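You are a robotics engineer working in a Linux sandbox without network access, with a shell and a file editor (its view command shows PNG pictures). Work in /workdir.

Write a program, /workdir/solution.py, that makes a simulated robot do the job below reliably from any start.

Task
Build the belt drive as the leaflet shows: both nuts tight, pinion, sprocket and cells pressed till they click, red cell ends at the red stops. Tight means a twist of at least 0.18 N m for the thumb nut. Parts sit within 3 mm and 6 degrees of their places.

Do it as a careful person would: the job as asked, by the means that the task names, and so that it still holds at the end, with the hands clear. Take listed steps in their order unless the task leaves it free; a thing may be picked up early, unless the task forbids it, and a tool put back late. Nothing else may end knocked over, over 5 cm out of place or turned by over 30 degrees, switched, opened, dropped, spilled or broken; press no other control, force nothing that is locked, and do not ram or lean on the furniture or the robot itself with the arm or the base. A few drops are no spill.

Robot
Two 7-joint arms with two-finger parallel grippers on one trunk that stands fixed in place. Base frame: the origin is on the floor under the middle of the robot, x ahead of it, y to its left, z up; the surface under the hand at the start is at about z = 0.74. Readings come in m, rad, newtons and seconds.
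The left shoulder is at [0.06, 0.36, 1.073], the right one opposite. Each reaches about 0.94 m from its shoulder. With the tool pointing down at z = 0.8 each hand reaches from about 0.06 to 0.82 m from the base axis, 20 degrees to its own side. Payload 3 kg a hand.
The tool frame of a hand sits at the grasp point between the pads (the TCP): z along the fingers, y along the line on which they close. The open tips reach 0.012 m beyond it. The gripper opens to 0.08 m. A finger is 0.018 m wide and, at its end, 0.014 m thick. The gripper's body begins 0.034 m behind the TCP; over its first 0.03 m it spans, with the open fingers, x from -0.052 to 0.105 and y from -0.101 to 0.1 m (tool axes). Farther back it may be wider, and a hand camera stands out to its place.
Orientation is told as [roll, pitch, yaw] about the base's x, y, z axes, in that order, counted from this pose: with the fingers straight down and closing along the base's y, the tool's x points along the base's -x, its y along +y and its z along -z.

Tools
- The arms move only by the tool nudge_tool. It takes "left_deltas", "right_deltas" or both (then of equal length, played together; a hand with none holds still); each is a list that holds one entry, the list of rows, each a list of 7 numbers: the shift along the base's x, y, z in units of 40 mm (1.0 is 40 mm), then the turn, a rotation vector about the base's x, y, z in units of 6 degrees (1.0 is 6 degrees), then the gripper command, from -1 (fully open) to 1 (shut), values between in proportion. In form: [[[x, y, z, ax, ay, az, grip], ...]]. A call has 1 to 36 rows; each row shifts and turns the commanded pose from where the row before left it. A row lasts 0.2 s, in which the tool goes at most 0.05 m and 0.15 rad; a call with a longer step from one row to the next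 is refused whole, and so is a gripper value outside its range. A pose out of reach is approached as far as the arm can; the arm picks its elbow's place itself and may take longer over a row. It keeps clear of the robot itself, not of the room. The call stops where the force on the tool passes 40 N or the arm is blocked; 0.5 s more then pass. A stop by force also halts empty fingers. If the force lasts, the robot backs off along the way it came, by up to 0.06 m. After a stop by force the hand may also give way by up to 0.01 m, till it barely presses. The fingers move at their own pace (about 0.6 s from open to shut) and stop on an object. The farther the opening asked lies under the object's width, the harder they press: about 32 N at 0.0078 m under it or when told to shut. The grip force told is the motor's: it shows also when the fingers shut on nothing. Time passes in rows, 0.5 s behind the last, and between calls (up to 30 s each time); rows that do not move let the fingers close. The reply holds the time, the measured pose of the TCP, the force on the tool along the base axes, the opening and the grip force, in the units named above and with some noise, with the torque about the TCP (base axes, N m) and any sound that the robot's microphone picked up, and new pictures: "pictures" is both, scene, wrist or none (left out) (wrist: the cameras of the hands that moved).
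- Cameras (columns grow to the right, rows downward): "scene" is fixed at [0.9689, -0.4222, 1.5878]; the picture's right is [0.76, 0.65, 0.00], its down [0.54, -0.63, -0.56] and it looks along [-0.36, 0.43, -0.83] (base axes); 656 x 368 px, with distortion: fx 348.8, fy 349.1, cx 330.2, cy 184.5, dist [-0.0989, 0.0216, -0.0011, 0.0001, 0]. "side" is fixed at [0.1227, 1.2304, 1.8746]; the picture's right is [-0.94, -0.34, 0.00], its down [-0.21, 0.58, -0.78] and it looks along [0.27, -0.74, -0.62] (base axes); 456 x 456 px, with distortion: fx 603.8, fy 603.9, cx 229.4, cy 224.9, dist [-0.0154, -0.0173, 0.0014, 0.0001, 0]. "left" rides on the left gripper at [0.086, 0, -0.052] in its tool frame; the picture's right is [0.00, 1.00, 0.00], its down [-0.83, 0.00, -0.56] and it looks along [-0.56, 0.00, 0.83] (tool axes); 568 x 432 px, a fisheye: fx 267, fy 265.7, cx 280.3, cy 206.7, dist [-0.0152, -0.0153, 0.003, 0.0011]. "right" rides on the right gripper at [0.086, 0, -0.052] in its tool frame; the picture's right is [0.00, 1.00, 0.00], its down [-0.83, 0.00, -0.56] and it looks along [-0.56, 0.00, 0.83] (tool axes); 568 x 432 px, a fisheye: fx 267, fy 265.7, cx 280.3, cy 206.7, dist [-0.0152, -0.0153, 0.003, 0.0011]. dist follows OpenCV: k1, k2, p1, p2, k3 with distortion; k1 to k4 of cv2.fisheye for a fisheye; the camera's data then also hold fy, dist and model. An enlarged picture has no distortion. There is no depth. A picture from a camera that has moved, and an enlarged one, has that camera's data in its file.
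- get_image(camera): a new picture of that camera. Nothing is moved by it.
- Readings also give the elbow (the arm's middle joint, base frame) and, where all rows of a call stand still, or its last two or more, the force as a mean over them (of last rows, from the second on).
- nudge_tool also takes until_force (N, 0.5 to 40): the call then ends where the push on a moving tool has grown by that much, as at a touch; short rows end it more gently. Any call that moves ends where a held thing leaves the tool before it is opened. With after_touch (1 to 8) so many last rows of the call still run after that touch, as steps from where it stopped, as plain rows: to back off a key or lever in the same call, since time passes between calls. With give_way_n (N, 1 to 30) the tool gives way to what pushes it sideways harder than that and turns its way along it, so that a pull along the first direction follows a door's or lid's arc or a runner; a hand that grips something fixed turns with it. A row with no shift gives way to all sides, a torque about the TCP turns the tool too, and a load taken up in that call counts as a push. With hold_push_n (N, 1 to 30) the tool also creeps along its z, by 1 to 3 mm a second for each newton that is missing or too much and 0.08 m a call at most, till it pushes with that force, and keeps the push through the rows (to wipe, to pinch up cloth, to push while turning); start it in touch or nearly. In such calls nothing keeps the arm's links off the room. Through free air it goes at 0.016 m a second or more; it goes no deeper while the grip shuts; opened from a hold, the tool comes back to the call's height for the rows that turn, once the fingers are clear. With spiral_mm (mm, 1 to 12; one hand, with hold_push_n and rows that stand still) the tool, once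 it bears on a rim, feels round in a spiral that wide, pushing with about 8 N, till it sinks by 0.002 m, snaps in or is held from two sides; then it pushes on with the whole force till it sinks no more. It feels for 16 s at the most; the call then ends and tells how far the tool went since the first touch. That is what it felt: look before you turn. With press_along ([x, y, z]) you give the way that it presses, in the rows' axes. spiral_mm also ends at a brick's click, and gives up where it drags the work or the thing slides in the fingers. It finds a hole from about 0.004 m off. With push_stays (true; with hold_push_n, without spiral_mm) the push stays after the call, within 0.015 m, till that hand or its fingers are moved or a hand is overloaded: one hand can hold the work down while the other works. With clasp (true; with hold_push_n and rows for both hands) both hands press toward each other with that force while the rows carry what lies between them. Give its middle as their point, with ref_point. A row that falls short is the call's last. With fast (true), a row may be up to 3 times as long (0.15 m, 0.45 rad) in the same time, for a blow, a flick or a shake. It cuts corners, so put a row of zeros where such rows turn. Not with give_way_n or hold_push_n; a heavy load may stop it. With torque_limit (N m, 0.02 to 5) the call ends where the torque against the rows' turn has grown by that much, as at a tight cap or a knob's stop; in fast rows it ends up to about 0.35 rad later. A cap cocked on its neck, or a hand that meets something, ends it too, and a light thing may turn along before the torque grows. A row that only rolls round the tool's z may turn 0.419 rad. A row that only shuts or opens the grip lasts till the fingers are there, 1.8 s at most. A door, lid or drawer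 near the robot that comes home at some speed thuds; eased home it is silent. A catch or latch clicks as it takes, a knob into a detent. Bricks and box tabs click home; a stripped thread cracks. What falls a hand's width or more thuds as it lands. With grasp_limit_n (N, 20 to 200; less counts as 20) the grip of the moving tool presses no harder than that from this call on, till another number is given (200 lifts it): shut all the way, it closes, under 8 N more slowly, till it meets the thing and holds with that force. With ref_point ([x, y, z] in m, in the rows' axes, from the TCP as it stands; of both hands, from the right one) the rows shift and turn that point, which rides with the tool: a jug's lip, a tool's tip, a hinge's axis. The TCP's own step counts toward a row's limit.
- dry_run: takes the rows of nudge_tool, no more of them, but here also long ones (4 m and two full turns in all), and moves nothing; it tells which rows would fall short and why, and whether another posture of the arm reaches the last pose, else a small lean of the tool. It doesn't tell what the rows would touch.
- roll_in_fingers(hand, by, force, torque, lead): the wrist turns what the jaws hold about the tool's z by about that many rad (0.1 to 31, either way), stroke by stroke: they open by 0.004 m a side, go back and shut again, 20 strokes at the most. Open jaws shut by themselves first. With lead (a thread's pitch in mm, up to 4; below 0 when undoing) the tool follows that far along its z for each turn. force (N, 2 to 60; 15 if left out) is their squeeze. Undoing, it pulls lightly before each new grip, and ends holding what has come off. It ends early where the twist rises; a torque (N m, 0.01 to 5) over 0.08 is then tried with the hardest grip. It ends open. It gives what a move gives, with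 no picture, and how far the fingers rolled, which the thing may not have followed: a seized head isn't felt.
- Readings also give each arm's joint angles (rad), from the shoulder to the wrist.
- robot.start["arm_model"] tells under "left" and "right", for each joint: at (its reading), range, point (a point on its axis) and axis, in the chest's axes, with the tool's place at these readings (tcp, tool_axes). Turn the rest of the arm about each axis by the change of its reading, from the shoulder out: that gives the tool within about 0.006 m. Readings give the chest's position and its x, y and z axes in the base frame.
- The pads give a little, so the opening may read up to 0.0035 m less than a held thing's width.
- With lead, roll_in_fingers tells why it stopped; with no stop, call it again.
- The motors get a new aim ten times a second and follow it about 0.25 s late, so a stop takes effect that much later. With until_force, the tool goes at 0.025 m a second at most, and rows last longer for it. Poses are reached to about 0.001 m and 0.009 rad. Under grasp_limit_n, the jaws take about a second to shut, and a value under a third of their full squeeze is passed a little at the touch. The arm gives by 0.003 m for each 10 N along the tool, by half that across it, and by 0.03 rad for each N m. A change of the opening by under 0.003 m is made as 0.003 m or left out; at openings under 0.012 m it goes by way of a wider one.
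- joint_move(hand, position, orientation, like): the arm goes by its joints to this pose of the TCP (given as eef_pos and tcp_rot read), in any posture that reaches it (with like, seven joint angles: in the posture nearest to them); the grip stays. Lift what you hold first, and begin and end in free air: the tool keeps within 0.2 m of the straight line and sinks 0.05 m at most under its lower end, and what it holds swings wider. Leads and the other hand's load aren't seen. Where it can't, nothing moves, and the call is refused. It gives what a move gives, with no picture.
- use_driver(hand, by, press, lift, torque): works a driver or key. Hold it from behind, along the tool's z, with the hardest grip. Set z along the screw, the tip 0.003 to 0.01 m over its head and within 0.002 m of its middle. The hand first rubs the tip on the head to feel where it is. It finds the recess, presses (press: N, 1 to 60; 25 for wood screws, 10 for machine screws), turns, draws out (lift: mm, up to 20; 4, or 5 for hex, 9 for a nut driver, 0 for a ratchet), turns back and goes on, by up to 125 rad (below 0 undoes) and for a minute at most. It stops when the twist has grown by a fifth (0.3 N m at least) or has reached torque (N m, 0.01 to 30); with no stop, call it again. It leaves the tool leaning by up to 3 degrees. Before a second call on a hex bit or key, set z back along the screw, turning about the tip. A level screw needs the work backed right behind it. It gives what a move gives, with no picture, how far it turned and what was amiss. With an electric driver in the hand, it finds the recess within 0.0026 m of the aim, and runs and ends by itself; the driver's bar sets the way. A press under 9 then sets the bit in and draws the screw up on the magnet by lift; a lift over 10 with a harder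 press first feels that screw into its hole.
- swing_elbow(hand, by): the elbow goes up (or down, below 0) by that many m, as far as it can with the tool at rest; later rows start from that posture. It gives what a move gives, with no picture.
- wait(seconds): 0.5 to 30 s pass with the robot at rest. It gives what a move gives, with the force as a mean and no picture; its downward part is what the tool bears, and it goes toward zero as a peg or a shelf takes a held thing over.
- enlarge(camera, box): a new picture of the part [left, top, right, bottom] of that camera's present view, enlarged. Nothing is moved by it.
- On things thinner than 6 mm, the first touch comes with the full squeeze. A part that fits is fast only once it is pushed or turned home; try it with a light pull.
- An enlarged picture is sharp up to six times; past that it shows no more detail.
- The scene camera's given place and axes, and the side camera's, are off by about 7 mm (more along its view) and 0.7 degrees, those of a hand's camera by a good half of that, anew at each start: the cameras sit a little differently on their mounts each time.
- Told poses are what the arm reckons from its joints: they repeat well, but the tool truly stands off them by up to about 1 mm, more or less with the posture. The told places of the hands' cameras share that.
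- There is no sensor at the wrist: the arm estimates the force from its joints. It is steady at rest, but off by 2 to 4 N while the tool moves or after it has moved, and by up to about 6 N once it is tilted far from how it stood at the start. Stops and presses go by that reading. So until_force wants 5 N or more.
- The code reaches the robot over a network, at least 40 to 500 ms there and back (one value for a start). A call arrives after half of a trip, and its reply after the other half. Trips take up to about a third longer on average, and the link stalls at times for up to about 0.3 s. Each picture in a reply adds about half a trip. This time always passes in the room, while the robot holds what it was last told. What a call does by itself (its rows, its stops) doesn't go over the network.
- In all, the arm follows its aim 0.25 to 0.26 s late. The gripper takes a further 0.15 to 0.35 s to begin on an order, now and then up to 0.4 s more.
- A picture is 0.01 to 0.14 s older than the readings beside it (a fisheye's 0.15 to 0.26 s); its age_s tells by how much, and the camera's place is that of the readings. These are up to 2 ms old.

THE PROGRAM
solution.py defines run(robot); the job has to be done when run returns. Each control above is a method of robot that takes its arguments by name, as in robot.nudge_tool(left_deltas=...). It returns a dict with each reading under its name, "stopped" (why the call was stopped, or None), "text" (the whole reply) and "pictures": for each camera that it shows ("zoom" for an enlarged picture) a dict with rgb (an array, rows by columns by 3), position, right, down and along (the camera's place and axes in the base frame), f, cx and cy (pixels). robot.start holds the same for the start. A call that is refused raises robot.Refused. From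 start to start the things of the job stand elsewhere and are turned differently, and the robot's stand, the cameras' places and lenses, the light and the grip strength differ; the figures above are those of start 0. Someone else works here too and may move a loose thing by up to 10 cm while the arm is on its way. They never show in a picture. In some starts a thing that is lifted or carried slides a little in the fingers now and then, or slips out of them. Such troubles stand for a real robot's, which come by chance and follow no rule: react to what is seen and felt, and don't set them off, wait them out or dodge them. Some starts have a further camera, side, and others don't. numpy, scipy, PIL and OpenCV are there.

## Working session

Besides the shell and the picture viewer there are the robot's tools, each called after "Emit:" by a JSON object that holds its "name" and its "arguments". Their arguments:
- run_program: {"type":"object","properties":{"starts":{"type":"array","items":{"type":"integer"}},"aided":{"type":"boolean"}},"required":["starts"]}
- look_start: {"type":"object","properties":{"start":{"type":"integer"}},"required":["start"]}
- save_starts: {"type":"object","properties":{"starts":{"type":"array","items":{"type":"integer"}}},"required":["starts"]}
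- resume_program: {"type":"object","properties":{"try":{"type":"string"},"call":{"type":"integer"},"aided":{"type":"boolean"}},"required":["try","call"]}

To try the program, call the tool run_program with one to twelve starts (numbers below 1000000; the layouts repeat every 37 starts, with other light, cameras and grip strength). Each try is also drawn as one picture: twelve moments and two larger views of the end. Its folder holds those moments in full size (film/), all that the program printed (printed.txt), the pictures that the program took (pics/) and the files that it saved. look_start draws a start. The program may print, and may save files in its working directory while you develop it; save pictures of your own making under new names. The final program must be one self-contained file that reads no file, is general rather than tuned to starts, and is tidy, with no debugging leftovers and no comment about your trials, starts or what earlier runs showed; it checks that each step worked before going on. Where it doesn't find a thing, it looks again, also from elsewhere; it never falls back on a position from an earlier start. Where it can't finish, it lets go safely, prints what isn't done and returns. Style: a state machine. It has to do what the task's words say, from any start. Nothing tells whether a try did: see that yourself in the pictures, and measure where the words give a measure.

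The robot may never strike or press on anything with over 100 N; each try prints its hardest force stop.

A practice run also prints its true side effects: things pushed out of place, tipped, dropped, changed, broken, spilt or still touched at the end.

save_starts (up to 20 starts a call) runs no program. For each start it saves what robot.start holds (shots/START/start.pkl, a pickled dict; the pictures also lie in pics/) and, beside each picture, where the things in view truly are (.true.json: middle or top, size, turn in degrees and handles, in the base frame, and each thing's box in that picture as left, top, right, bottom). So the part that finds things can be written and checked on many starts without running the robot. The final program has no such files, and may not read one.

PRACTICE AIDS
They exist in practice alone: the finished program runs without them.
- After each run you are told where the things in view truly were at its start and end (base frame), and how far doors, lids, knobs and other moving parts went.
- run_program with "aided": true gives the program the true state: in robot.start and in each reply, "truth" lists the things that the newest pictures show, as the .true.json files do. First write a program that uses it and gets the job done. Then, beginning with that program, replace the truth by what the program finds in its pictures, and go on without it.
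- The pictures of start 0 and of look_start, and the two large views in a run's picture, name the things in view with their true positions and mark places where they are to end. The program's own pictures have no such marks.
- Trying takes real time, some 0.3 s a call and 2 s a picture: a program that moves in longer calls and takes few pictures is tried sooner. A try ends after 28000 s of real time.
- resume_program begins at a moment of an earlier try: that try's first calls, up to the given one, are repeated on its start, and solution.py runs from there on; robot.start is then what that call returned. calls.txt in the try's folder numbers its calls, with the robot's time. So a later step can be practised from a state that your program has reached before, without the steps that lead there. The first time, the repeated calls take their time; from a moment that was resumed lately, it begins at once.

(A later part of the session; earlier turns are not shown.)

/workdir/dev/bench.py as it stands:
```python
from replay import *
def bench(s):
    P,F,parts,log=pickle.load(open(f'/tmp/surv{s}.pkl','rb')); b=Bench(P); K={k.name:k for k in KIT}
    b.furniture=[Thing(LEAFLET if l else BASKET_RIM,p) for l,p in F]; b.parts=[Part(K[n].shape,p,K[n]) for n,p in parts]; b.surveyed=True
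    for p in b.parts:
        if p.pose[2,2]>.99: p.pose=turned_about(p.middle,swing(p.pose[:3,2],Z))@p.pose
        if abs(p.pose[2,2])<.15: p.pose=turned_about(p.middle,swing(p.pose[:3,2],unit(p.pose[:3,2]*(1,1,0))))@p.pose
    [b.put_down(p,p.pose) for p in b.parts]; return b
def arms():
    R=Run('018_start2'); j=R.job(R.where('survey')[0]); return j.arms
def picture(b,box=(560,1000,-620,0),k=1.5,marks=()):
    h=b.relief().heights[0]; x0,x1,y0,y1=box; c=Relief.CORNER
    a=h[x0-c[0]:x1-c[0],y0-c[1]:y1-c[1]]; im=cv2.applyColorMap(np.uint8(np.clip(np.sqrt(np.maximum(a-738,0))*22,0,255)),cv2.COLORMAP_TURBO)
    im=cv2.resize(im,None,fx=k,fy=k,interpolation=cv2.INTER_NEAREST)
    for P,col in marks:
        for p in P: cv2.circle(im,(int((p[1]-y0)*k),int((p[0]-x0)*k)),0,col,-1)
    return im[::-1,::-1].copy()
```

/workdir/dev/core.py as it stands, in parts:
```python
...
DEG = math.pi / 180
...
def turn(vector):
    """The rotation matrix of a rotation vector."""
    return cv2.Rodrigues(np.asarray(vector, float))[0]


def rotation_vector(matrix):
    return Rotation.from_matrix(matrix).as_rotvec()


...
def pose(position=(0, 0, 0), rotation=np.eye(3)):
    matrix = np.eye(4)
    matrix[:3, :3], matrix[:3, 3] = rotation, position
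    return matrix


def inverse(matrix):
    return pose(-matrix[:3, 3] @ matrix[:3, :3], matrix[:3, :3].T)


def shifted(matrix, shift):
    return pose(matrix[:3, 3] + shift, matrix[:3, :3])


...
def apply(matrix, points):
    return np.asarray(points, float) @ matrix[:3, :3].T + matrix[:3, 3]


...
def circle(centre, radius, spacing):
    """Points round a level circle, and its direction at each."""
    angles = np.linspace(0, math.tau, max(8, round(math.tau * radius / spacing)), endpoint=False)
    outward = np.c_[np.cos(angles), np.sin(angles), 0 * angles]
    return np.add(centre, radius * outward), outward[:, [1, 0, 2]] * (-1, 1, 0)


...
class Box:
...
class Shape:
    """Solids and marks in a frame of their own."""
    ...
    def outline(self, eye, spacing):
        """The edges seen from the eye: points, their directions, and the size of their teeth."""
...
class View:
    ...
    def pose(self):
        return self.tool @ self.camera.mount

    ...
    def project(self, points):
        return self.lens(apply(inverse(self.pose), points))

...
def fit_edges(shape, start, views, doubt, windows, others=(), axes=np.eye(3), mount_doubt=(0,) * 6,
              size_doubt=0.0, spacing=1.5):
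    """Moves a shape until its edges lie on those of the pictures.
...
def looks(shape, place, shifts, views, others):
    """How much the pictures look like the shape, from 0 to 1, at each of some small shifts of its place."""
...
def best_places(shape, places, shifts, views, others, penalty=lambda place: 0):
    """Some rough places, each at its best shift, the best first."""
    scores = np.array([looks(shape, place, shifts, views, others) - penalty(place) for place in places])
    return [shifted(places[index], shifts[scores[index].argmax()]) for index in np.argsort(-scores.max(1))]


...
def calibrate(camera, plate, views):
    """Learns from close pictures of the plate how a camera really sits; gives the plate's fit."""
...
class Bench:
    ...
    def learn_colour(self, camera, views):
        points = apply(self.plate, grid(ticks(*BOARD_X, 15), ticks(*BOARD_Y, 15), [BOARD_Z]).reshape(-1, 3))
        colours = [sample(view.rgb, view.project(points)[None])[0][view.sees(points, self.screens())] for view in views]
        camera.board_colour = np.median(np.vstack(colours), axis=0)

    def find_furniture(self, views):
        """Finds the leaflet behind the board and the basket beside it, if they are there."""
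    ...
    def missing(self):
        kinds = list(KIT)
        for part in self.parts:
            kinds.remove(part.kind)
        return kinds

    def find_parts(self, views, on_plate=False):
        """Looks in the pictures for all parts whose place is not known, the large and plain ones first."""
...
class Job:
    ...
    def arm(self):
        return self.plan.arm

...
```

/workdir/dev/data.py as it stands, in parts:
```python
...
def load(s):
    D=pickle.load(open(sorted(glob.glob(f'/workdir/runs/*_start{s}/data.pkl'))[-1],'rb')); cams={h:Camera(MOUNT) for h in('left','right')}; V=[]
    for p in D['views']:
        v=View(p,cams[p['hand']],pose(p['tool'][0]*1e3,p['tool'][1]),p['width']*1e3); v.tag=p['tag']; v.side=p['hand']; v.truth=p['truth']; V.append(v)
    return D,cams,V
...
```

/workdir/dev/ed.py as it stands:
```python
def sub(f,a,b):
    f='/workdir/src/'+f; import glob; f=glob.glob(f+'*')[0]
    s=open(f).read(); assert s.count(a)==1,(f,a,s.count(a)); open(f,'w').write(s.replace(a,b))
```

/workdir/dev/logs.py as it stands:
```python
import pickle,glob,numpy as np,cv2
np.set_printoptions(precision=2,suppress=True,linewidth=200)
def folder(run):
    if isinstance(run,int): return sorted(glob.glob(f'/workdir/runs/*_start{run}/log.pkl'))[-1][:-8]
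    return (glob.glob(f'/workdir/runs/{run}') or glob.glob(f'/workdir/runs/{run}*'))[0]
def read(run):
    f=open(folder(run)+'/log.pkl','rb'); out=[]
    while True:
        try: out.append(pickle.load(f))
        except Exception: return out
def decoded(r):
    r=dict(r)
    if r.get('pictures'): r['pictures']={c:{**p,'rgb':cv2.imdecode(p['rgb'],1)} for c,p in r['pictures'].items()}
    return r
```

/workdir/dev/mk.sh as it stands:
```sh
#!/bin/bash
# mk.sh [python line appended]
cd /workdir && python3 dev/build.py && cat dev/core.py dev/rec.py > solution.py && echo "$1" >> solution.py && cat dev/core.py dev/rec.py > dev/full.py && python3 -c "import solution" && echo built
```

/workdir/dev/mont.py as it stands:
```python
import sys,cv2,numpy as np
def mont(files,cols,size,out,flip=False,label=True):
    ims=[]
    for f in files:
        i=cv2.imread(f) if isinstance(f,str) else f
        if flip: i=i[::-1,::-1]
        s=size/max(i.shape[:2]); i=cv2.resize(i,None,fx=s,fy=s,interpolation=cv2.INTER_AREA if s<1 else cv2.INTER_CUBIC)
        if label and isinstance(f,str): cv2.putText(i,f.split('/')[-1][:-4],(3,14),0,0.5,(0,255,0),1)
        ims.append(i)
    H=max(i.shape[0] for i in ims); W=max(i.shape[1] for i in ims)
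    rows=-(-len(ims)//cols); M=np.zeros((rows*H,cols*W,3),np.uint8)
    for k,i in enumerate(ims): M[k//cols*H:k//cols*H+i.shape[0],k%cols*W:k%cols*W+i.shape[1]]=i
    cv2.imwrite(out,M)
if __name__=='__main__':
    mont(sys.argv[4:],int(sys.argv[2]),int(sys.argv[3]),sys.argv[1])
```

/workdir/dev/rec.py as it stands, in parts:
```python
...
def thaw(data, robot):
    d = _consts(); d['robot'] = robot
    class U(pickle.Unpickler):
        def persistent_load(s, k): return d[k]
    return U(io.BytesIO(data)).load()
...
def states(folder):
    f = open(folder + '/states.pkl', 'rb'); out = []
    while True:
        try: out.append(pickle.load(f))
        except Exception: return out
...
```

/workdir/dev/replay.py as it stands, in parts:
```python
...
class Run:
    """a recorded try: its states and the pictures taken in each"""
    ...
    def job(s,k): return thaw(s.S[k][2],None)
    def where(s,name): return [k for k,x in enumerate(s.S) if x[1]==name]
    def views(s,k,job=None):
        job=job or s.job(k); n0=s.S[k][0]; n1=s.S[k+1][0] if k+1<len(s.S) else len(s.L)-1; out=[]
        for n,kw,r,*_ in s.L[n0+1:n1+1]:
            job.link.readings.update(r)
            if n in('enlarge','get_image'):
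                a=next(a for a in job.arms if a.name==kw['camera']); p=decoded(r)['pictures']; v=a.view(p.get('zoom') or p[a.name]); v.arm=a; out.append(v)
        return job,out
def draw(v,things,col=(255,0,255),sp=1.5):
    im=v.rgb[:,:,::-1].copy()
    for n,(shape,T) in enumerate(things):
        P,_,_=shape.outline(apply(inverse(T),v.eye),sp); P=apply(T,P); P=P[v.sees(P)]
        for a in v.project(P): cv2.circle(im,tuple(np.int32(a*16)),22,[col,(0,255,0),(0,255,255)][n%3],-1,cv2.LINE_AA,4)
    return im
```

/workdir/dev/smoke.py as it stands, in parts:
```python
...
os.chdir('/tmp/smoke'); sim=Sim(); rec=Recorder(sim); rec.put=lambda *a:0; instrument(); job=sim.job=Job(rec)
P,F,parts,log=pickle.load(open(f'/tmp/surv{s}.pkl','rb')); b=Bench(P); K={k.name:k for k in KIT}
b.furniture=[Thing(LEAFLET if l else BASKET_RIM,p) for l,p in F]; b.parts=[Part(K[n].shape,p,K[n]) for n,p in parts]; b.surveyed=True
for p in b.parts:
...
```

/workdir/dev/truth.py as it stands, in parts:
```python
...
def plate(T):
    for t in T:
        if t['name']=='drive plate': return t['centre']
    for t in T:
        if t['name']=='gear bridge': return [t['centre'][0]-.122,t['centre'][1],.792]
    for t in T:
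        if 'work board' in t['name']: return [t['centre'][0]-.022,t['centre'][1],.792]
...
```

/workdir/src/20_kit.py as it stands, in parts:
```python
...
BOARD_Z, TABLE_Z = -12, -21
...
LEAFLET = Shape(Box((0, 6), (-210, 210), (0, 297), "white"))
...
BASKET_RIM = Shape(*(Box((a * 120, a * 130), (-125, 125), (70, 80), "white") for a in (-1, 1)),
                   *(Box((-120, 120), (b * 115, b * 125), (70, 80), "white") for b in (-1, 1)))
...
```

Emit:
{"name": "run_program", "arguments": {"starts": [136,137,138,140,142,144,145,147], "aided": true}}

```text
start 136: the program ran to its end; ended at 106 s after 50 calls; force stops 0; side effects: none; picture: runs/021_start136/film.png
truly, at the start (base frame, m): can motor middle [0.476, 0.085, 0.762], turned 42.0 degrees; white bush middle [0.761, 0.309, 0.762], turned 62.0 degrees; white gear middle [0.68, -0.212, 0.765], turned -90.0 degrees; yellow bush middle [0.838, -0.049, 0.757], turned -167.0 degrees; yellow gear middle [0.704, -0.107, 0.761], turned 117.0 degrees; blue bush middle [0.746, 0.222, 0.77], turned 157.0 degrees; blue gear middle [0.514, -0.145, 0.762], turned 101.0 degrees; gear bridge middle [0.78, 0.043, 0.761], turned -90.0 degrees; motor pinion middle [0.595, 0.268, 0.762], turned -90.0 degrees; thumb nut middle [0.73, 0.183, 0.756], turned -22.0 degrees; thumb nut middle [0.73, 0.268, 0.756], turned -90.0 degrees; chain sprocket middle [0.576, -0.268, 0.756], turned 172.0 degrees; cell middle [0.746, -0.17, 0.759], turned -64.0 degrees; cell middle [0.678, -0.281, 0.756], turned 115.0 degrees; drive plate middle [0.658, 0.043, 0.792], turned -90.0 degrees; belt drive work board middle [0.68, 0.043, 0.751], turned -90.0 degrees
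truly, at the end (base frame, m): can motor middle [0.476, 0.085, 0.762], turned 42.0 degrees; white bush middle [0.761, 0.309, 0.762], turned 62.0 degrees; white gear middle [0.68, -0.212, 0.765], turned -90.0 degrees; yellow bush middle [0.838, -0.049, 0.757], turned -167.0 degrees; yellow gear middle [0.704, -0.107, 0.761], turned 117.0 degrees; blue bush middle [0.746, 0.222, 0.77], turned 157.0 degrees; blue gear middle [0.514, -0.145, 0.762], turned 101.0 degrees; gear bridge middle [0.78, 0.043, 0.761], turned -90.0 degrees; motor pinion middle [0.595, 0.268, 0.762], turned -90.0 degrees; thumb nut middle [0.73, 0.183, 0.756], turned -22.0 degrees; thumb nut middle [0.73, 0.268, 0.756], turned -90.0 degrees; chain sprocket middle [0.576, -0.268, 0.756], turned 172.0 degrees; cell middle [0.746, -0.17, 0.759], turned -64.0 degrees; cell middle [0.678, -0.281, 0.756], turned 115.0 degrees; blue t-shirt middle [0.783, -0.437, 0.775], its own corners (two of the hem, then the upper outer ends) [[0.705, -0.444, 0.745], [0.777, -0.434, 0.745], [0.834, -0.538, 0.745], [0.729, -0.361, 0.745]], the middle of its top edge [0.868, -0.461, 0.749], 20% lying open; laundry basket middle [0.78, -0.45, 0.78], turned -90.0 degrees

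start 137: the program ran to its end; ended at 96 s after 49 calls; force stops 0; side effects: none; picture: runs/021_start137/film.png
truly, at the start (base frame, m): can motor middle [0.436, 0.146, 0.762], turned -113.0 degrees; white bush middle [0.701, 0.368, 0.762], turned -40.0 degrees; white gear middle [0.821, -0.254, 0.757], turned 77.0 degrees; yellow bush middle [0.844, -0.034, 0.757], turned 109.0 degrees; yellow gear middle [0.823, -0.172, 0.757], turned -4.0 degrees; blue bush middle [0.764, 0.202, 0.77], turned -161.0 degrees; blue gear middle [0.529, -0.176, 0.765], turned 68.0 degrees; gear bridge middle [0.78, 0.043, 0.761], turned -90.0 degrees; motor pinion middle [0.595, 0.268, 0.762], turned -90.0 degrees; thumb nut middle [0.824, 0.202, 0.756], turned 31.0 degrees; thumb nut middle [0.708, 0.251, 0.756], turned -133.0 degrees; chain sprocket middle [0.599, -0.263, 0.756], turned 62.0 degrees; cell middle [0.799, -0.1, 0.756], turned -62.0 degrees; cell middle [0.673, -0.239, 0.756], turned 120.0 degrees; drive plate middle [0.658, 0.043, 0.792], turned -90.0 degrees; belt drive work board middle [0.68, 0.043, 0.751], turned -90.0 degrees
truly, at the end (base frame, m): can motor middle [0.436, 0.146, 0.762], turned -113.0 degrees; white bush middle [0.701, 0.368, 0.762], turned -40.0 degrees; white gear middle [0.821, -0.254, 0.757], turned 77.0 degrees; yellow bush middle [0.844, -0.034, 0.757], turned 109.0 degrees; yellow gear middle [0.823, -0.172, 0.757], turned -4.0 degrees; blue bush middle [0.764, 0.202, 0.77], turned -161.0 degrees; blue gear middle [0.529, -0.176, 0.765], turned 68.0 degrees; gear bridge middle [0.78, 0.043, 0.761], turned -90.0 degrees; motor pinion middle [0.595, 0.268, 0.762], turned -90.0 degrees; thumb nut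 middle [0.824, 0.202, 0.756], turned 31.0 degrees; thumb nut middle [0.708, 0.251, 0.756], turned -133.0 degrees; chain sprocket middle [0.599, -0.263, 0.756], turned 62.0 degrees; cell middle [0.799, -0.1, 0.756], turned -62.0 degrees; cell middle [0.673, -0.239, 0.756], turned 120.0 degrees; blue t-shirt middle [0.783, -0.437, 0.775], its own corners (two of the hem, then the upper outer ends) [[0.705, -0.444, 0.745], [0.777, -0.434, 0.745], [0.834, -0.538, 0.745], [0.729, -0.361, 0.745]], the middle of its top edge [0.868, -0.461, 0.749], 20% lying open; laundry basket middle [0.78, -0.45, 0.78], turned -90.0 degrees

start 138: the program ran to its end; ended at 99 s after 49 calls; force stops 0; side effects: none; picture: runs/021_start138/film.png
truly, at the start (base frame, m): can motor middle [0.452, 0.068, 0.762], turned 89.0 degrees; white bush middle [0.762, 0.393, 0.753], turned 176.0 degrees; white gear middle [0.649, -0.231, 0.757], turned -72.0 degrees; yellow bush middle [0.839, -0.048, 0.757], turned 38.0 degrees; yellow gear middle [0.68, -0.127, 0.765], turned -90.0 degrees; blue bush middle [0.66, 0.268, 0.77], turned -90.0 degrees; blue gear middle [0.526, -0.175, 0.764], turned 107.0 degrees; gear bridge middle [0.78, 0.043, 0.761], turned -90.0 degrees; motor pinion middle [0.595, 0.268, 0.762], turned -90.0 degrees; thumb nut middle [0.755, 0.199, 0.756], turned 5.0 degrees; thumb nut middle [0.71, 0.266, 0.756], turned 52.0 degrees; chain sprocket middle [0.578, -0.277, 0.756], turned -155.0 degrees; cell middle [0.787, -0.153, 0.756], turned -81.0 degrees; cell middle [0.844, -0.251, 0.747], turned -96.0 degrees; blue t-shirt middle [0.782, -0.437, 0.775], its own corners (two of the hem, then the upper outer ends) [[0.705, -0.444, 0.745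], [0.777, -0.435, 0.745], [0.833, -0.538, 0.745], [0.728, -0.362, 0.745]], the middle of its top edge [0.868, -0.461, 0.749], 20% lying open; drive plate middle [0.658, 0.043, 0.792], turned -90.0 degrees
truly, at the end (base frame, m): can motor middle [0.452, 0.068, 0.762], turned 89.0 degrees; white bush middle [0.762, 0.393, 0.753], turned 176.0 degrees; white gear middle [0.649, -0.231, 0.757], turned -72.0 degrees; yellow bush middle [0.839, -0.048, 0.757], turned 38.0 degrees; yellow gear middle [0.68, -0.127, 0.765], turned -90.0 degrees; blue bush middle [0.66, 0.268, 0.77], turned -90.0 degrees; blue gear middle [0.526, -0.175, 0.764], turned 107.0 degrees; gear bridge middle [0.78, 0.043, 0.761], turned -90.0 degrees; motor pinion middle [0.595, 0.268, 0.762], turned -90.0 degrees; thumb nut middle [0.755, 0.199, 0.756], turned 5.0 degrees; thumb nut middle [0.71, 0.266, 0.756], turned 52.0 degrees; chain sprocket middle [0.578, -0.277, 0.756], turned -155.0 degrees; cell middle [0.787, -0.153, 0.756], turned -81.0 degrees; cell middle [0.844, -0.251, 0.747], turned -96.0 degrees; blue t-shirt middle [0.782, -0.437, 0.775], its own corners (two of the hem, then the upper outer ends) [[0.705, -0.444, 0.745], [0.777, -0.435, 0.745], [0.833, -0.538, 0.745], [0.728, -0.362, 0.745]], the middle of its top edge [0.868, -0.461, 0.749], 20% lying open; laundry basket middle [0.78, -0.45, 0.78], turned -90.0 degrees

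start 140: the program ran to its end; ended at 106 s after 49 calls; force stops 0; side effects: none; picture: runs/021_start140/film.png
truly, at the start (base frame, m): can motor middle [0.542, 0.172, 0.754], turned 91.0 degrees; white bush middle [0.772, 0.452, 0.753], turned 21.0 degrees; white gear middle [0.694, -0.149, 0.757], turned 162.0 degrees; yellow bush middle [0.742, 0.241, 0.766], turned -70.0 degrees; yellow gear middle [0.706, -0.065, 0.762], turned -129.0 degrees; blue bush middle [0.777, 0.223, 0.77], turned -131.0 degrees; blue gear middle [0.565, -0.05, 0.762], turned 87.0 degrees; gear bridge middle [0.83, 0.093, 0.761], turned -90.0 degrees; motor pinion middle [0.645, 0.318, 0.762], turned -90.0 degrees; thumb nut middle [0.768, 0.284, 0.756], turned 94.0 degrees; thumb nut middle [0.848, 0.313, 0.756], turned -113.0 degrees; chain sprocket middle [0.577, -0.203, 0.754], turned -142.0 degrees; cell middle [0.86, -0.11, 0.756], turned 15.0 degrees; cell middle [0.795, -0.242, 0.756], turned 173.0 degrees; blue t-shirt middle [0.832, -0.387, 0.775], its own corners (two of the hem, then the upper outer ends) [[0.755, -0.394, 0.745], [0.827, -0.385, 0.745], [0.883, -0.488, 0.745], [0.778, -0.312, 0.745]], the middle of its top edge [0.918, -0.411, 0.749], 20% lying open; laundry basket middle [0.83, -0.4, 0.78], turned -90.0 degrees
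truly, at the end (base frame, m): can motor middle [0.542, 0.172, 0.754], turned 91.0 degrees; white bush middle [0.772, 0.452, 0.753], turned 21.0 degrees; white gear middle [0.694, -0.149, 0.757], turned 162.0 degrees; yellow bush middle [0.742, 0.241, 0.766], turned -70.0 degrees; yellow gear middle [0.706, -0.065, 0.762], turned -129.0 degrees; blue bush middle [0.777, 0.223, 0.77], turned -131.0 degrees; blue gear middle [0.565, -0.05, 0.762], turned 87.0 degrees; gear bridge middle [0.83, 0.093, 0.761], turned -90.0 degrees; motor pinion middle [0.645, 0.318, 0.762], turned -90.0 degrees; thumb nut middle [0.768, 0.284, 0.756], turned 94.0 degrees; thumb nut middle [0.848, 0.313, 0.756], turned -113.0 degrees; chain sprocket middle [0.577, -0.203, 0.754], turned -142.0 degrees; cell middle [0.86, -0.11, 0.756], turned 15.0 degrees; cell middle [0.795, -0.242, 0.756], turned 173.0 degrees; blue t-shirt middle [0.832, -0.387, 0.775], its own corners (two of the hem, then the upper outer ends) [[0.755, -0.394, 0.745], [0.827, -0.385, 0.745], [0.883, -0.488, 0.745], [0.778, -0.312, 0.745]], the middle of its top edge [0.918, -0.411, 0.749], 20% lying open; laundry basket middle [0.83, -0.4, 0.78], turned -90.0 degrees

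start 142: the program ran to its end; ended at 115 s after 49 calls; force stops 0; side effects: none; picture: runs/021_start142/film.png
truly, at the start (base frame, m): can motor middle [0.465, -0.002, 0.762], turned 152.0 degrees; white bush middle [0.738, 0.315, 0.762], turned -76.0 degrees; white gear middle [0.835, -0.241, 0.754], turned 66.0 degrees; yellow bush middle [0.841, 0.143, 0.757], turned 100.0 degrees; yellow gear middle [0.68, -0.127, 0.765], turned -90.0 degrees; blue bush middle [0.732, 0.202, 0.77], turned -146.0 degrees; blue gear middle [0.548, -0.111, 0.766], turned 101.0 degrees; gear bridge middle [0.78, 0.043, 0.761], turned -90.0 degrees; motor pinion middle [0.595, 0.268, 0.762], turned -90.0 degrees; thumb nut middle [0.809, 0.237, 0.756], turned -45.0 degrees; thumb nut middle [0.73, 0.268, 0.756], turned -90.0 degrees; chain sprocket middle [0.563, -0.23, 0.756], turned 118.0 degrees; cell middle [0.78, -0.177, 0.756], turned 166.0 degrees; cell middle [0.719, -0.282, 0.756], turned 45.0 degrees; drive plate middle [0.658, 0.043, 0.792], turned -90.0 degrees; belt drive work board middle [0.68, 0.043, 0.751], turned -90.0 degrees
truly, at the end (base frame, m): can motor middle [0.465, -0.002, 0.762], turned 152.0 degrees; white bush middle [0.738, 0.315, 0.762], turned -76.0 degrees; white gear middle [0.835, -0.241, 0.754], turned 66.0 degrees; yellow bush middle [0.841, 0.143, 0.757], turned 100.0 degrees; yellow gear middle [0.68, -0.127, 0.765], turned -90.0 degrees; blue bush middle [0.732, 0.202, 0.77], turned -146.0 degrees; blue gear middle [0.548, -0.111, 0.766], turned 101.0 degrees; gear bridge middle [0.78, 0.043, 0.761], turned -90.0 degrees; motor pinion middle [0.595, 0.268, 0.762], turned -90.0 degrees; thumb nut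 middle [0.809, 0.237, 0.756], turned -45.0 degrees; thumb nut middle [0.73, 0.268, 0.756], turned -90.0 degrees; chain sprocket middle [0.563, -0.23, 0.756], turned 118.0 degrees; cell middle [0.78, -0.177, 0.756], turned 166.0 degrees; cell middle [0.719, -0.282, 0.756], turned 45.0 degrees; blue t-shirt middle [0.782, -0.437, 0.775], its own corners (two of the hem, then the upper outer ends) [[0.705, -0.444, 0.745], [0.777, -0.435, 0.745], [0.833, -0.538, 0.745], [0.728, -0.362, 0.745]], the middle of its top edge [0.868, -0.461, 0.749], 20% lying open; laundry basket middle [0.78, -0.45, 0.78], turned -90.0 degrees

start 144: the program ran to its end; ended at 111 s after 49 calls; force stops 0; side effects: none; picture: runs/021_start144/film.png
truly, at the start (base frame, m): can motor middle [0.489, -0.058, 0.762], turned 77.0 degrees; white bush middle [0.609, 0.301, 0.762], turned -86.0 degrees; white gear middle [0.845, -0.25, 0.753], turned 148.0 degrees; yellow bush middle [0.769, 0.217, 0.766], turned 90.0 degrees; yellow gear middle [0.68, -0.127, 0.765], turned -90.0 degrees; blue bush middle [0.84, 0.231, 0.761], turned -107.0 degrees; blue gear middle [0.67, -0.273, 0.766], turned 45.0 degrees; gear bridge middle [0.78, 0.043, 0.761], turned -90.0 degrees; motor pinion middle [0.595, 0.268, 0.762], turned -90.0 degrees; thumb nut middle [0.73, 0.208, 0.756], turned -90.0 degrees; thumb nut middle [0.772, 0.268, 0.756], turned 97.0 degrees; chain sprocket middle [0.524, -0.247, 0.753], turned 60.0 degrees; cell middle [0.783, -0.108, 0.756], turned 116.0 degrees; cell middle [0.765, -0.266, 0.756], turned -32.0 degrees; drive plate middle [0.658, 0.043, 0.792], turned -90.0 degrees; belt drive work board middle [0.68, 0.043, 0.751], turned -90.0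 degrees
truly, at the end (base frame, m): can motor middle [0.489, -0.058, 0.762], turned 77.0 degrees; white bush middle [0.609, 0.301, 0.762], turned -86.0 degrees; white gear middle [0.845, -0.25, 0.753], turned 148.0 degrees; yellow bush middle [0.769, 0.217, 0.766], turned 90.0 degrees; yellow gear middle [0.68, -0.127, 0.765], turned -90.0 degrees; blue bush middle [0.84, 0.231, 0.761], turned -107.0 degrees; blue gear middle [0.67, -0.273, 0.766], turned 45.0 degrees; gear bridge middle [0.78, 0.043, 0.761], turned -90.0 degrees; motor pinion middle [0.595, 0.268, 0.762], turned -90.0 degrees; thumb nut middle [0.73, 0.208, 0.756], turned -90.0 degrees; thumb nut middle [0.772, 0.268, 0.756], turned 97.0 degrees; chain sprocket middle [0.524, -0.247, 0.753], turned 60.0 degrees; cell middle [0.783, -0.108, 0.756], turned 116.0 degrees; cell middle [0.765, -0.266, 0.756], turned -32.0 degrees; blue t-shirt middle [0.783, -0.437, 0.775], its own corners (two of the hem, then the upper outer ends) [[0.705, -0.444, 0.745], [0.777, -0.434, 0.745], [0.834, -0.538, 0.745], [0.729, -0.361, 0.745]], the middle of its top edge [0.868, -0.461, 0.749], 20% lying open; laundry basket middle [0.78, -0.45, 0.78], turned -90.0 degrees

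start 145: the program ran to its end; ended at 113 s after 49 calls; force stops 0; side effects: none; picture: runs/021_start145/film.png
truly, at the start (base frame, m): can motor middle [0.521, 0.075, 0.762], turned -27.0 degrees; white bush middle [0.625, 0.273, 0.762], turned -164.0 degrees; white gear middle [0.679, -0.32, 0.757], turned 21.0 degrees; yellow bush middle [0.766, 0.16, 0.766], turned 54.0 degrees; yellow gear middle [0.681, -0.149, 0.761], turned -106.0 degrees; blue bush middle [0.714, 0.209, 0.77], turned -82.0 degrees; blue gear middle [0.573, -0.224, 0.766], turned -62.0 degrees; gear bridge middle [0.78, -0.007, 0.761], turned -90.0 degrees; motor pinion middle [0.595, 0.218, 0.762], turned -90.0 degrees; thumb nut middle [0.696, 0.17, 0.756], turned 38.0 degrees; thumb nut middle [0.765, 0.206, 0.756], turned 8.0 degrees; chain sprocket middle [0.589, -0.358, 0.753], turned 86.0 degrees; cell middle [0.707, -0.216, 0.756], turned 146.0 degrees; cell middle [0.771, -0.291, 0.756], turned 8.0 degrees; blue t-shirt middle [0.783, -0.487, 0.775], its own corners (two of the hem, then the upper outer ends) [[0.705, -0.494, 0.745], [0.777, -0.484, 0.745], [0.834, -0.588, 0.745], [0.729, -0.411, 0.745]], the middle of its top edge [0.868, -0.511, 0.749], 20% lying open; laundry basket middle [0.78, -0.5, 0.78], turned -90.0 degrees
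truly, at the end (base frame, m): can motor middle [0.521, 0.075, 0.762], turned -27.0 degrees; white bush middle [0.625, 0.273, 0.762], turned -164.0 degrees; white gear middle [0.679, -0.32, 0.757], turned 21.0 degrees; yellow bush middle [0.766, 0.16, 0.766], turned 54.0 degrees; yellow gear middle [0.681, -0.149, 0.761], turned -106.0 degrees; blue bush middle [0.714, 0.209, 0.77], turned -82.0 degrees; blue gear middle [0.573, -0.224, 0.766], turned -62.0 degrees; gear bridge middle [0.78, -0.007, 0.761], turned -90.0 degrees; motor pinion middle [0.595, 0.218, 0.762], turned -90.0 degrees; thumb nut middle [0.696, 0.17, 0.756], turned 38.0 degrees; thumb nut middle [0.765, 0.206, 0.756], turned 8.0 degrees; chain sprocket middle [0.589, -0.358, 0.753], turned 86.0 degrees; cell middle [0.707, -0.216, 0.756], turned 146.0 degrees; cell middle [0.771, -0.291, 0.756], turned 8.0 degrees; blue t-shirt middle [0.783, -0.487, 0.775], its own corners (two of the hem, then the upper outer ends) [[0.705, -0.494, 0.745], [0.777, -0.484, 0.745], [0.834, -0.588, 0.745], [0.729, -0.411, 0.745]], the middle of its top edge [0.868, -0.511, 0.749], 20% lying open; laundry basket middle [0.78, -0.5, 0.78], turned -90.0 degrees

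start 147: the program ran to its end; ended at 110 s after 49 calls; force stops 0; side effects: none; picture: runs/021_start147/film.png
truly, at the start (base frame, m): can motor middle [0.498, 0.256, 0.754], turned 90.0 degrees; white bush middle [0.619, 0.305, 0.762], turned 136.0 degrees; white gear middle [0.679, -0.27, 0.757], turned -31.0 degrees; yellow bush middle [0.821, 0.186, 0.766], turned -4.0 degrees; yellow gear middle [0.632, -0.128, 0.757], turned 166.0 degrees; blue bush middle [0.76, 0.267, 0.77], turned 154.0 degrees; blue gear middle [0.556, -0.115, 0.766], turned 85.0 degrees; gear bridge middle [0.78, 0.043, 0.761], turned -90.0 degrees; motor pinion middle [0.595, 0.268, 0.762], turned -90.0 degrees; thumb nut middle [0.772, 0.176, 0.756], turned 117.0 degrees; thumb nut middle [0.698, 0.272, 0.756], turned 145.0 degrees; chain sprocket middle [0.556, -0.246, 0.756], turned -25.0 degrees; cell middle [0.782, -0.142, 0.756], turned -78.0 degrees; cell middle [0.774, -0.251, 0.756], turned -95.0 degrees; drive plate middle [0.658, 0.043, 0.792], turned -90.0 degrees; belt drive work board middle [0.68, 0.043, 0.751], turned -90.0 degrees
truly, at the end (base frame, m): can motor middle [0.498, 0.256, 0.754], turned 90.0 degrees; white bush middle [0.619, 0.305, 0.762], turned 136.0 degrees; white gear middle [0.679, -0.27, 0.757], turned -31.0 degrees; yellow bush middle [0.821, 0.186, 0.766], turned -4.0 degrees; yellow gear middle [0.632, -0.128, 0.757], turned 166.0 degrees; blue bush middle [0.76, 0.267, 0.77], turned 154.0 degrees; blue gear middle [0.556, -0.115, 0.766], turned 85.0 degrees; gear bridge middle [0.78, 0.043, 0.761], turned -90.0 degrees; motor pinion middle [0.595, 0.268, 0.762], turned -90.0 degrees; thumb nut middle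 [0.772, 0.176, 0.756], turned 117.0 degrees; thumb nut middle [0.698, 0.272, 0.756], turned 145.0 degrees; chain sprocket middle [0.556, -0.246, 0.756], turned -25.0 degrees; cell middle [0.782, -0.142, 0.756], turned -78.0 degrees; cell middle [0.774, -0.251, 0.756], turned -95.0 degrees; blue t-shirt middle [0.783, -0.437, 0.775], its own corners (two of the hem, then the upper outer ends) [[0.705, -0.444, 0.745], [0.777, -0.434, 0.745], [0.834, -0.538, 0.745], [0.729, -0.361, 0.745]], the middle of its top edge [0.868, -0.461, 0.749], 20% lying open; laundry basket middle [0.78, -0.45, 0.78], turned -90.0 degrees
```

```bash
cd /workdir/dev && cat > collect.py <<'E'
# collects a surveyed bench for each layout in /workdir/dev/benches.pkl and compares with the truth
from replay import *
import json
NAME={'motor':'can motor','pinion':'motor pinion','bridge':'gear bridge','sprocket':'chain sprocket'}
out={}
for s in (0,5,9,15,17,23,24,28,29,30,35):
    P,F,parts,log=pickle.load(open(f'/tmp/surv{s}.pkl','rb')); out[s]=(P,F,parts)
for r in sorted(glob.glob('/workdir/runs/01[89]_*')+glob.glob('/workdir/runs/02[01]_*')):
    n=r.split('/')[-1]; s=int(n.split('start')[1]); S=states(r); k=[k for k,x in enumerate(S) if x[1]=='choose_part']
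    if not k: continue
    b=thaw(S[k[0]][2],None).bench; out[s%37]=(b.plate,[(t.shape is LEAFLET,t.pose) for t in b.furniture],[(p.kind.name,p.pose) for p in b.parts])
    L=read(n); T={}
    for x in L[:49]:
        for t in x[2].get('truth') or []: T[(t['name'],tuple(np.round(t['centre'],2)))]=t
    if not T: continue
    bad=[]
    for p in b.parts:
        c=[(np.linalg.norm(np.array(t['centre'])*1e3-p.middle),t) for t in T.values() if t['name']==NAME.get(p.kind.name,p.kind.name)]
        d,t=min(c,key=lambda x:x[0])
        if d>3.5: bad.append('%s %.0f (tilt %.0f/%s)'%(p.kind.name,d,T_(p.pose),t.get('tilt')))
    print(n,s%37,'missing',[k.name for k in b.missing()],bad,[F_((inverse(b.plate)@t.pose)[:2,3])+'%.0f'%(np.arctan2(*t.pose[1::-1,1][::-1]*(-1,1))/DEG) for t in b.furniture])
pickle.dump(out,open('benches.pkl','wb')); print(sorted(set(range(37))-set(out)))
E
python3 collect.py
python3 - <<'E'
s=open('/workdir/dev/bench.py').read()
s=s.replace("P,F,parts,log=pickle.load(open(f'/tmp/surv{s}.pkl','rb'))","P,F,parts=pickle.load(open('/workdir/dev/benches.pkl','rb'))[s]").replace("BASKET_RIM","BASKET")
open('/workdir/dev/bench.py','w').write(s)
s=open('/workdir/dev/smoke.py').read()
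s=s.replace("P,F,parts,log=pickle.load(open(f'/tmp/surv{s}.pkl','rb'))","P,F,parts=pickle.load(open('/workdir/dev/benches.pkl','rb'))[s]").replace("BASKET_RIM","BASKET")
open('/workdir/dev/smoke.py','w').write(s)
E
```

```text
019_start1 1 missing [] ['white gear 4 (tilt 7/0)', 'sprocket 4 (tilt 4/0)', 'cell 4 (tilt 91/136)', 'thumb nut 7 (tilt 1/0)'] ['(211.7,-41.3)-2', '(122.9,-486.6)0']
019_start16 16 missing [] [] ['(218.4,-30.4)-1', '(121.4,-486.8)0']
019_start17 17 missing [] [] ['(217.0,-7.2)0', '(119.5,-486.1)0']
019_start24 24 missing [] ['cell 5 (tilt 87/69)'] ['(220.5,0.9)-2', '(119.4,-487.0)0']
019_start4 4 missing [] [] ['(217.0,2.1)0', '(120.9,-486.6)0']
019_start5 5 missing [] [] ['(214.0,-0.3)-0', '(119.6,-486.9)-0']
019_start8 8 missing [] [] ['(215.3,5.7)1', '(120.3,-486.3)-0']
019_start9 9 missing [] [] ['(202.6,-120.7)-1', '(119.9,-487.5)-0']
020_start114 3 missing [] [] ['(228.7,37.2)-1', '(120.0,-487.1)0']
020_start117 6 missing [] ['yellow bush 4 (tilt 1/0)'] ['(216.3,-12.6)0', '(122.3,-485.1)0']
020_start118 7 missing [] [] ['(221.2,-36.7)-1', '(120.2,-486.1)0']
020_start121 10 missing [] [] ['(209.7,-84.2)2', '(121.2,-486.4)0']
020_start122 11 missing ['cell'] ['yellow gear 4 (tilt 3/0)', 'sprocket 5 (tilt 3/0)', 'thumb nut 5 (tilt 15/0)', 'thumb nut 4 (tilt 4/0)'] ['(211.9,-1.9)-1', '(120.2,-487.6)-1']
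020_start123 12 missing [] [] ['(202.5,-2.5)-1', '(120.3,-486.4)-0']
020_start124 13 missing [] [] ['(226.7,96.3)-1', '(120.8,-486.5)0']
020_start125 14 missing [] [] ['(202.6,45.7)5', '(122.2,-493.0)0']
020_start129 18 missing [] [] ['(225.3,13.7)2', '(120.1,-485.8)0']
020_start131 20 missing [] [] ['(218.6,18.0)0', '(120.6,-486.3)0']
020_start132 21 missing [] [] ['(200.8,121.1)-0', '(119.6,-487.4)0']
020_start133 22 missing [] [] ['(208.3,-76.8)-3', '(120.0,-487.2)0']
021_start136 25 missing [] [] ['(213.3,15.5)-0', '(121.5,-486.4)-0']
021_start137 26 missing [] [] ['(225.4,-11.8)1', '(122.2,-486.3)-0']
021_start138 27 missing [] [] ['(212.0,-14.7)1', '(121.4,-486.5)0']
021_start140 29 missing [] [] ['(213.4,-100.0)-5', '(124.9,-486.3)0']
021_start142 31 missing [] [] ['(217.8,7.0)-0', '(119.1,-486.5)-0']
021_start144 33 missing [] [] ['(207.5,-10.6)-1', '(119.7,-486.7)-0']
021_start145 34 missing [] [] ['(199.5,-60.1)4', '(119.6,-486.1)0']
021_start147 36 missing [] [] ['(197.7,-3.1)0', '(121.2,-485.8)0']
[]
```

```bash
cd /workdir/dev && cat > t_i.py <<'E'
from replay import *
ims=[]
for n in ('020_start132','021_start140','020_start125','021_start145','020_start122','020_start124'):
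    R=Run(n); k=R.where('survey')[0]; j=R.job(k+1); _,V=R.views(k,j)
    W=[v for v in V if v.fisheye is not None and v.arm.name=='right']
    v=W[3]
    ims.append(draw(v,[(t.shape if t.shape is LEAFLET else BASKET_RIM,t.pose) for t in j.bench.furniture],sp=8))
    if n.endswith('132'): print({t['name']:(t['centre'],t['size']) for x in R.L for t in x[2].get('truth') or [] if 'basket' in t['name'] or 'leaf' in t['name']}); print({t['name'] for x in R.L for t in x[2].get('truth') or []})
mont(ims,3,480,'/tmp/a.png')
E
python3 t_i.py
```

```text
{'laundry basket': ([0.78, -0.4, 0.78], [0.25, 0.26, 0.08])}
{'motor pinion', 'yellow gear', 'white gear', 'gear bridge', 'belt drive work board', 'laundry basket', 'thumb nut', 'blue t-shirt', 'white bush', 'cell', 'yellow bush', 'drive plate', 'blue bush', 'can motor', 'chain sprocket', 'blue gear'}
```

View /tmp/a.png

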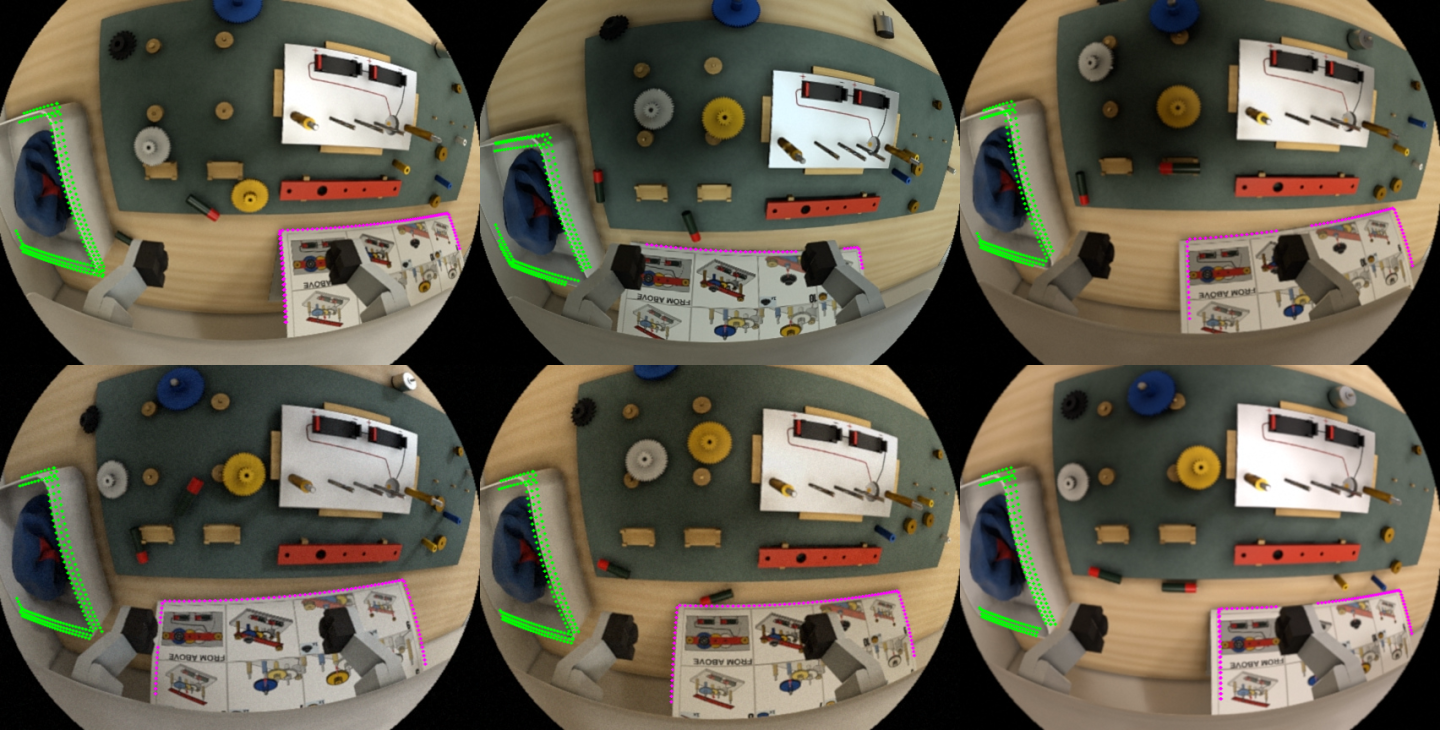

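```bash
cd /workdir/dev && cat > t_i.py <<'E'
from replay import *
def rim(t,h): return Shape(*(Box((a * (130-t), a * 130), (-125, 125), (80-h, 80), "white") for a in (-1, 1)),*(Box((-130+t, 130-t), (b * (125-t), b * 125), (80-h, 80), "white") for b in (-1, 1)))
D=[]
for n in ('020_start132','021_start140','020_start125','021_start145','020_start122','020_start124'):
    R=Run(n); k=R.where('survey')[0]; j=R.job(k+1); _,V=R.views(k,j)
    W=[v for v in V if v.fisheye is not None]; D.append((j,W[1:3]+W[6:8]))
for t,h in ((10,10),(6,6),(4,4),(4,10),(3,3),(2,2)):
    S=rim(t,h); out=[]
    for j,W in D:
        f=fit_edges(S,j.bench.furniture[1].pose,W,(8, 8, 0, 0, 0, 0.08), (10, 8, 5, 3, 2), spacing=6)
        out.append(F_((inverse(j.bench.plate)@f.pose)[:2,3])+'%.2f/%.2f'%(f.support,looks(S,f.pose,np.zeros((1,3)),W,())[0]))
    print(t,h,*out)
j,W=D[2]; S=rim(4,4); T=j.bench.plate@pose((122,-493,TABLE_Z)); ims=[]
for v in W[2:]:
    im=cv2.resize(v.rgb[:,:,::-1],None,fx=3,fy=3,interpolation=cv2.INTER_CUBIC)
    P,_,_=S.outline(apply(inverse(T),v.eye),10); P=np.vstack([apply(T,P),apply(T,[(x,y,0) for x in range(-130,131,10) for y in (125,115,105)])])
    for a in v.project(P): cv2.circle(im,tuple(np.int32((a+.5)*3)),1,(255,0,255),-1)
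    ims.append(im[250:1150,100:1000])
mont(ims,2,650,'/tmp/a.png')
E
python3 t_i.py; grep -v "^Not" ../runs/020_start122/spy.txt
```

```text
10 10 (119.6,-487.4)0.23/0.43 (124.9,-486.1)0.28/0.40 (122.1,-496.3)0.29/0.34 (119.6,-486.2)0.26/0.42 (120.2,-487.6)0.29/0.41 (120.8,-486.4)0.28/0.40
6 6 (119.2,-491.5)0.30/0.50 (124.8,-489.9)0.28/0.44 (122.1,-496.8)0.34/0.39 (119.4,-490.4)0.30/0.46 (119.8,-488.9)0.32/0.50 (120.7,-491.1)0.34/0.45
4 4 (120.3,-492.9)0.36/0.53 (124.5,-491.7)0.42/0.46 (122.2,-496.5)0.50/0.45 (119.9,-486.2)0.27/0.45 (121.0,-492.0)0.35/0.50 (120.9,-492.5)0.48/0.49
4 10 (120.3,-492.9)0.35/0.51 (123.7,-490.6)0.27/0.48 (122.2,-496.2)0.40/0.44 (119.9,-487.3)0.25/0.45 (120.2,-490.2)0.31/0.50 (120.9,-492.5)0.43/0.47
3 3 (121.3,-492.8)0.36/0.54 (123.5,-491.8)0.38/0.47 (122.6,-496.2)0.49/0.46 (121.2,-486.0)0.29/0.44 (121.4,-491.8)0.35/0.51 (121.5,-493.3)0.41/0.52
2 2 (119.2,-491.6)0.27/0.48 (123.5,-488.8)0.31/0.53 (122.1,-495.9)0.43/0.50 (121.6,-487.5)0.25/0.41 (120.2,-491.3)0.41/0.54 (121.9,-486.6)0.27/0.41
[2] find_plate t0
[6] survey t4
      plate (658.3,42.3,765.4) 0.74
      plate (657.9,43.6,761.9) 0.64
      missing ['cell']
[48] choose_part t62
[48] finish t62
```

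View /tmp/a.png

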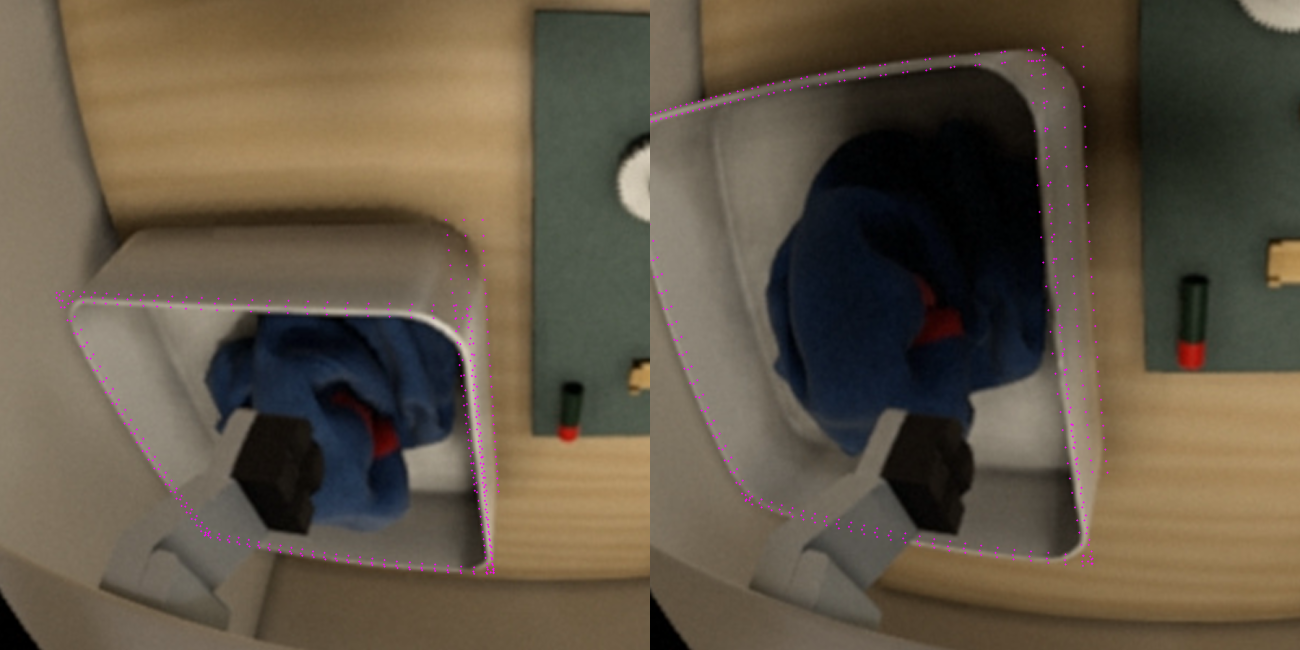

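```bash
cd /workdir/dev && cat > e3.py <<'E'
from ed import sub
sub('20_kit','''BASKET_RIM = Shape(*(Box((a * 120, a * 130), (-125, 125), (70, 80), "white") for a in (-1, 1)),
                   *(Box((-120, 120), (b * 115, b * 125), (70, 80), "white") for b in (-1, 1)))
BASKET = Shape(*BASKET_RIM.solids, Box((-115, 115), (-110, 110), (0, 70), "white"))
''','''BASKET = Shape(Box((-130, 130), (-125, 125), (0, 80), "white"))
BASKET_RIM = Shape(*(Box((a * 126, a * 130), (-105, 105), (76, 80), "white") for a in (-1, 1)),
                   *(Box((-110, 110), (b * 121, b * 125), (76, 80), "white") for b in (-1, 1)))
''')
sub('55_bench','(10, 10, 10, 0, 0, 0.05)','(10, 10, 0, 0, 0, 0.05)')
sub('55_bench','PLATE_HEIGHT = 761','PLATE_HEIGHT = 740 - TABLE_Z')
sub('55_bench','''            start = best_places(shape, [self.plate @ place for place in places], shifts, views, ())[0]
            fit = fit_edges(shape, start, views, (8, 8, 0, 0, 0, 0.08), (10, 8, 5, 3, 2), spacing=6)
''','''            start = best_places(shape, [self.plate @ place for place in places], shifts, views, ())[0]
            fit = max((fit_edges(shape, shifted(start, nudge * Y), views, (8, 8, 0, 0, 0, 0.08), (10, 8, 5, 3, 2), spacing=6)
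                       for nudge in (0, -6, 6)), key=lambda found: found.support)
''')
E
python3 e3.py && ./mk.sh && cat > resurvey.py <<'E'
# redo the surveys of recorded runs offline; store in /tmp/bench_LAYOUT.pkl
from replay import *
NAME={'motor':'can motor','pinion':'motor pinion','bridge':'gear bridge','sprocket':'chain sprocket'}
def resurvey(n,parts=True):
    R=Run(n); k=R.where('survey')[-1]; j,V=R.views(k); b=j.bench; plates=[]; W={}
    for a in j.arms:
        W[a]=[v for v in V if v.arm is a and v.fisheye is not None]
        f=calibrate(a.camera,b.plate,[v for v in V if v.arm is a and v.fisheye is None]); b.plate=f.pose; b.learn_colour(a.camera,W[a]); plates.append(f.pose)
    d=inverse(plates[0])@plates[1]; b.plate=plates[0]@pose(d[:3,3]/2,turn(rotation_vector(d[:3,:3])/2))
    b.find_furniture([v for a in j.arms for v in W[a][1:3]]); V=[v for a in j.arms for v in W[a]]
    if parts: b.find_parts(V)
    return R,j,b,V,d
if __name__=='__main__':
  for n in sys.argv[1:]:
    n=n.split('/')[-1]; s=int(n.split('start')[1])
    R,j,b,V,d=resurvey(n); T={}
    pickle.dump((b.plate,[(t.shape is LEAFLET,t.pose) for t in b.furniture],[(p.kind.name,p.pose) for p in b.parts]),open('/tmp/bench_%d.pkl'%(s%37),'wb'))
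    for x in R.L[:49]:
        for t in x[2].get('truth') or []: T[(t['name'],tuple(np.round(t['centre'],2)))]=t
    bad=[]
    for p in b.parts if T else []:
        c=[(np.linalg.norm(np.array(t['centre'])*1e3-p.middle),t) for t in T.values() if t['name']==NAME.get(p.kind.name,p.kind.name)]
        e,t=min(c,key=lambda x:x[0])
        if e>3.5: bad.append('%s %.0f (tilt %.0f/%s)'%(p.kind.name,e,T_(p.pose),t.get('tilt')))
    print(n,s%37,'d',F_(d[:2,3]),'missing',[k.name for k in b.missing()],bad,[F_((inverse(b.plate)@t.pose)[:2,3]) for t in b.furniture],flush=True)
E
export OMP_NUM_THREADS=1; A=($(ls -d ../runs/018_* ../runs/019_start{1,16,17,24,4,5,8,9} ../runs/02[01]_*)); (python3 resurvey.py ${A[@]:0:16} > /tmp/r1.txt 2>&1 & python3 resurvey.py ${A[@]:16} > /tmp/r2.txt 2>&1; wait); cat /tmp/r1.txt /tmp/r2.txt
```

```text
built
Still running in the background as job /tmp/bash_jobs.1000/e64db7451a7a (pid 8595).
```

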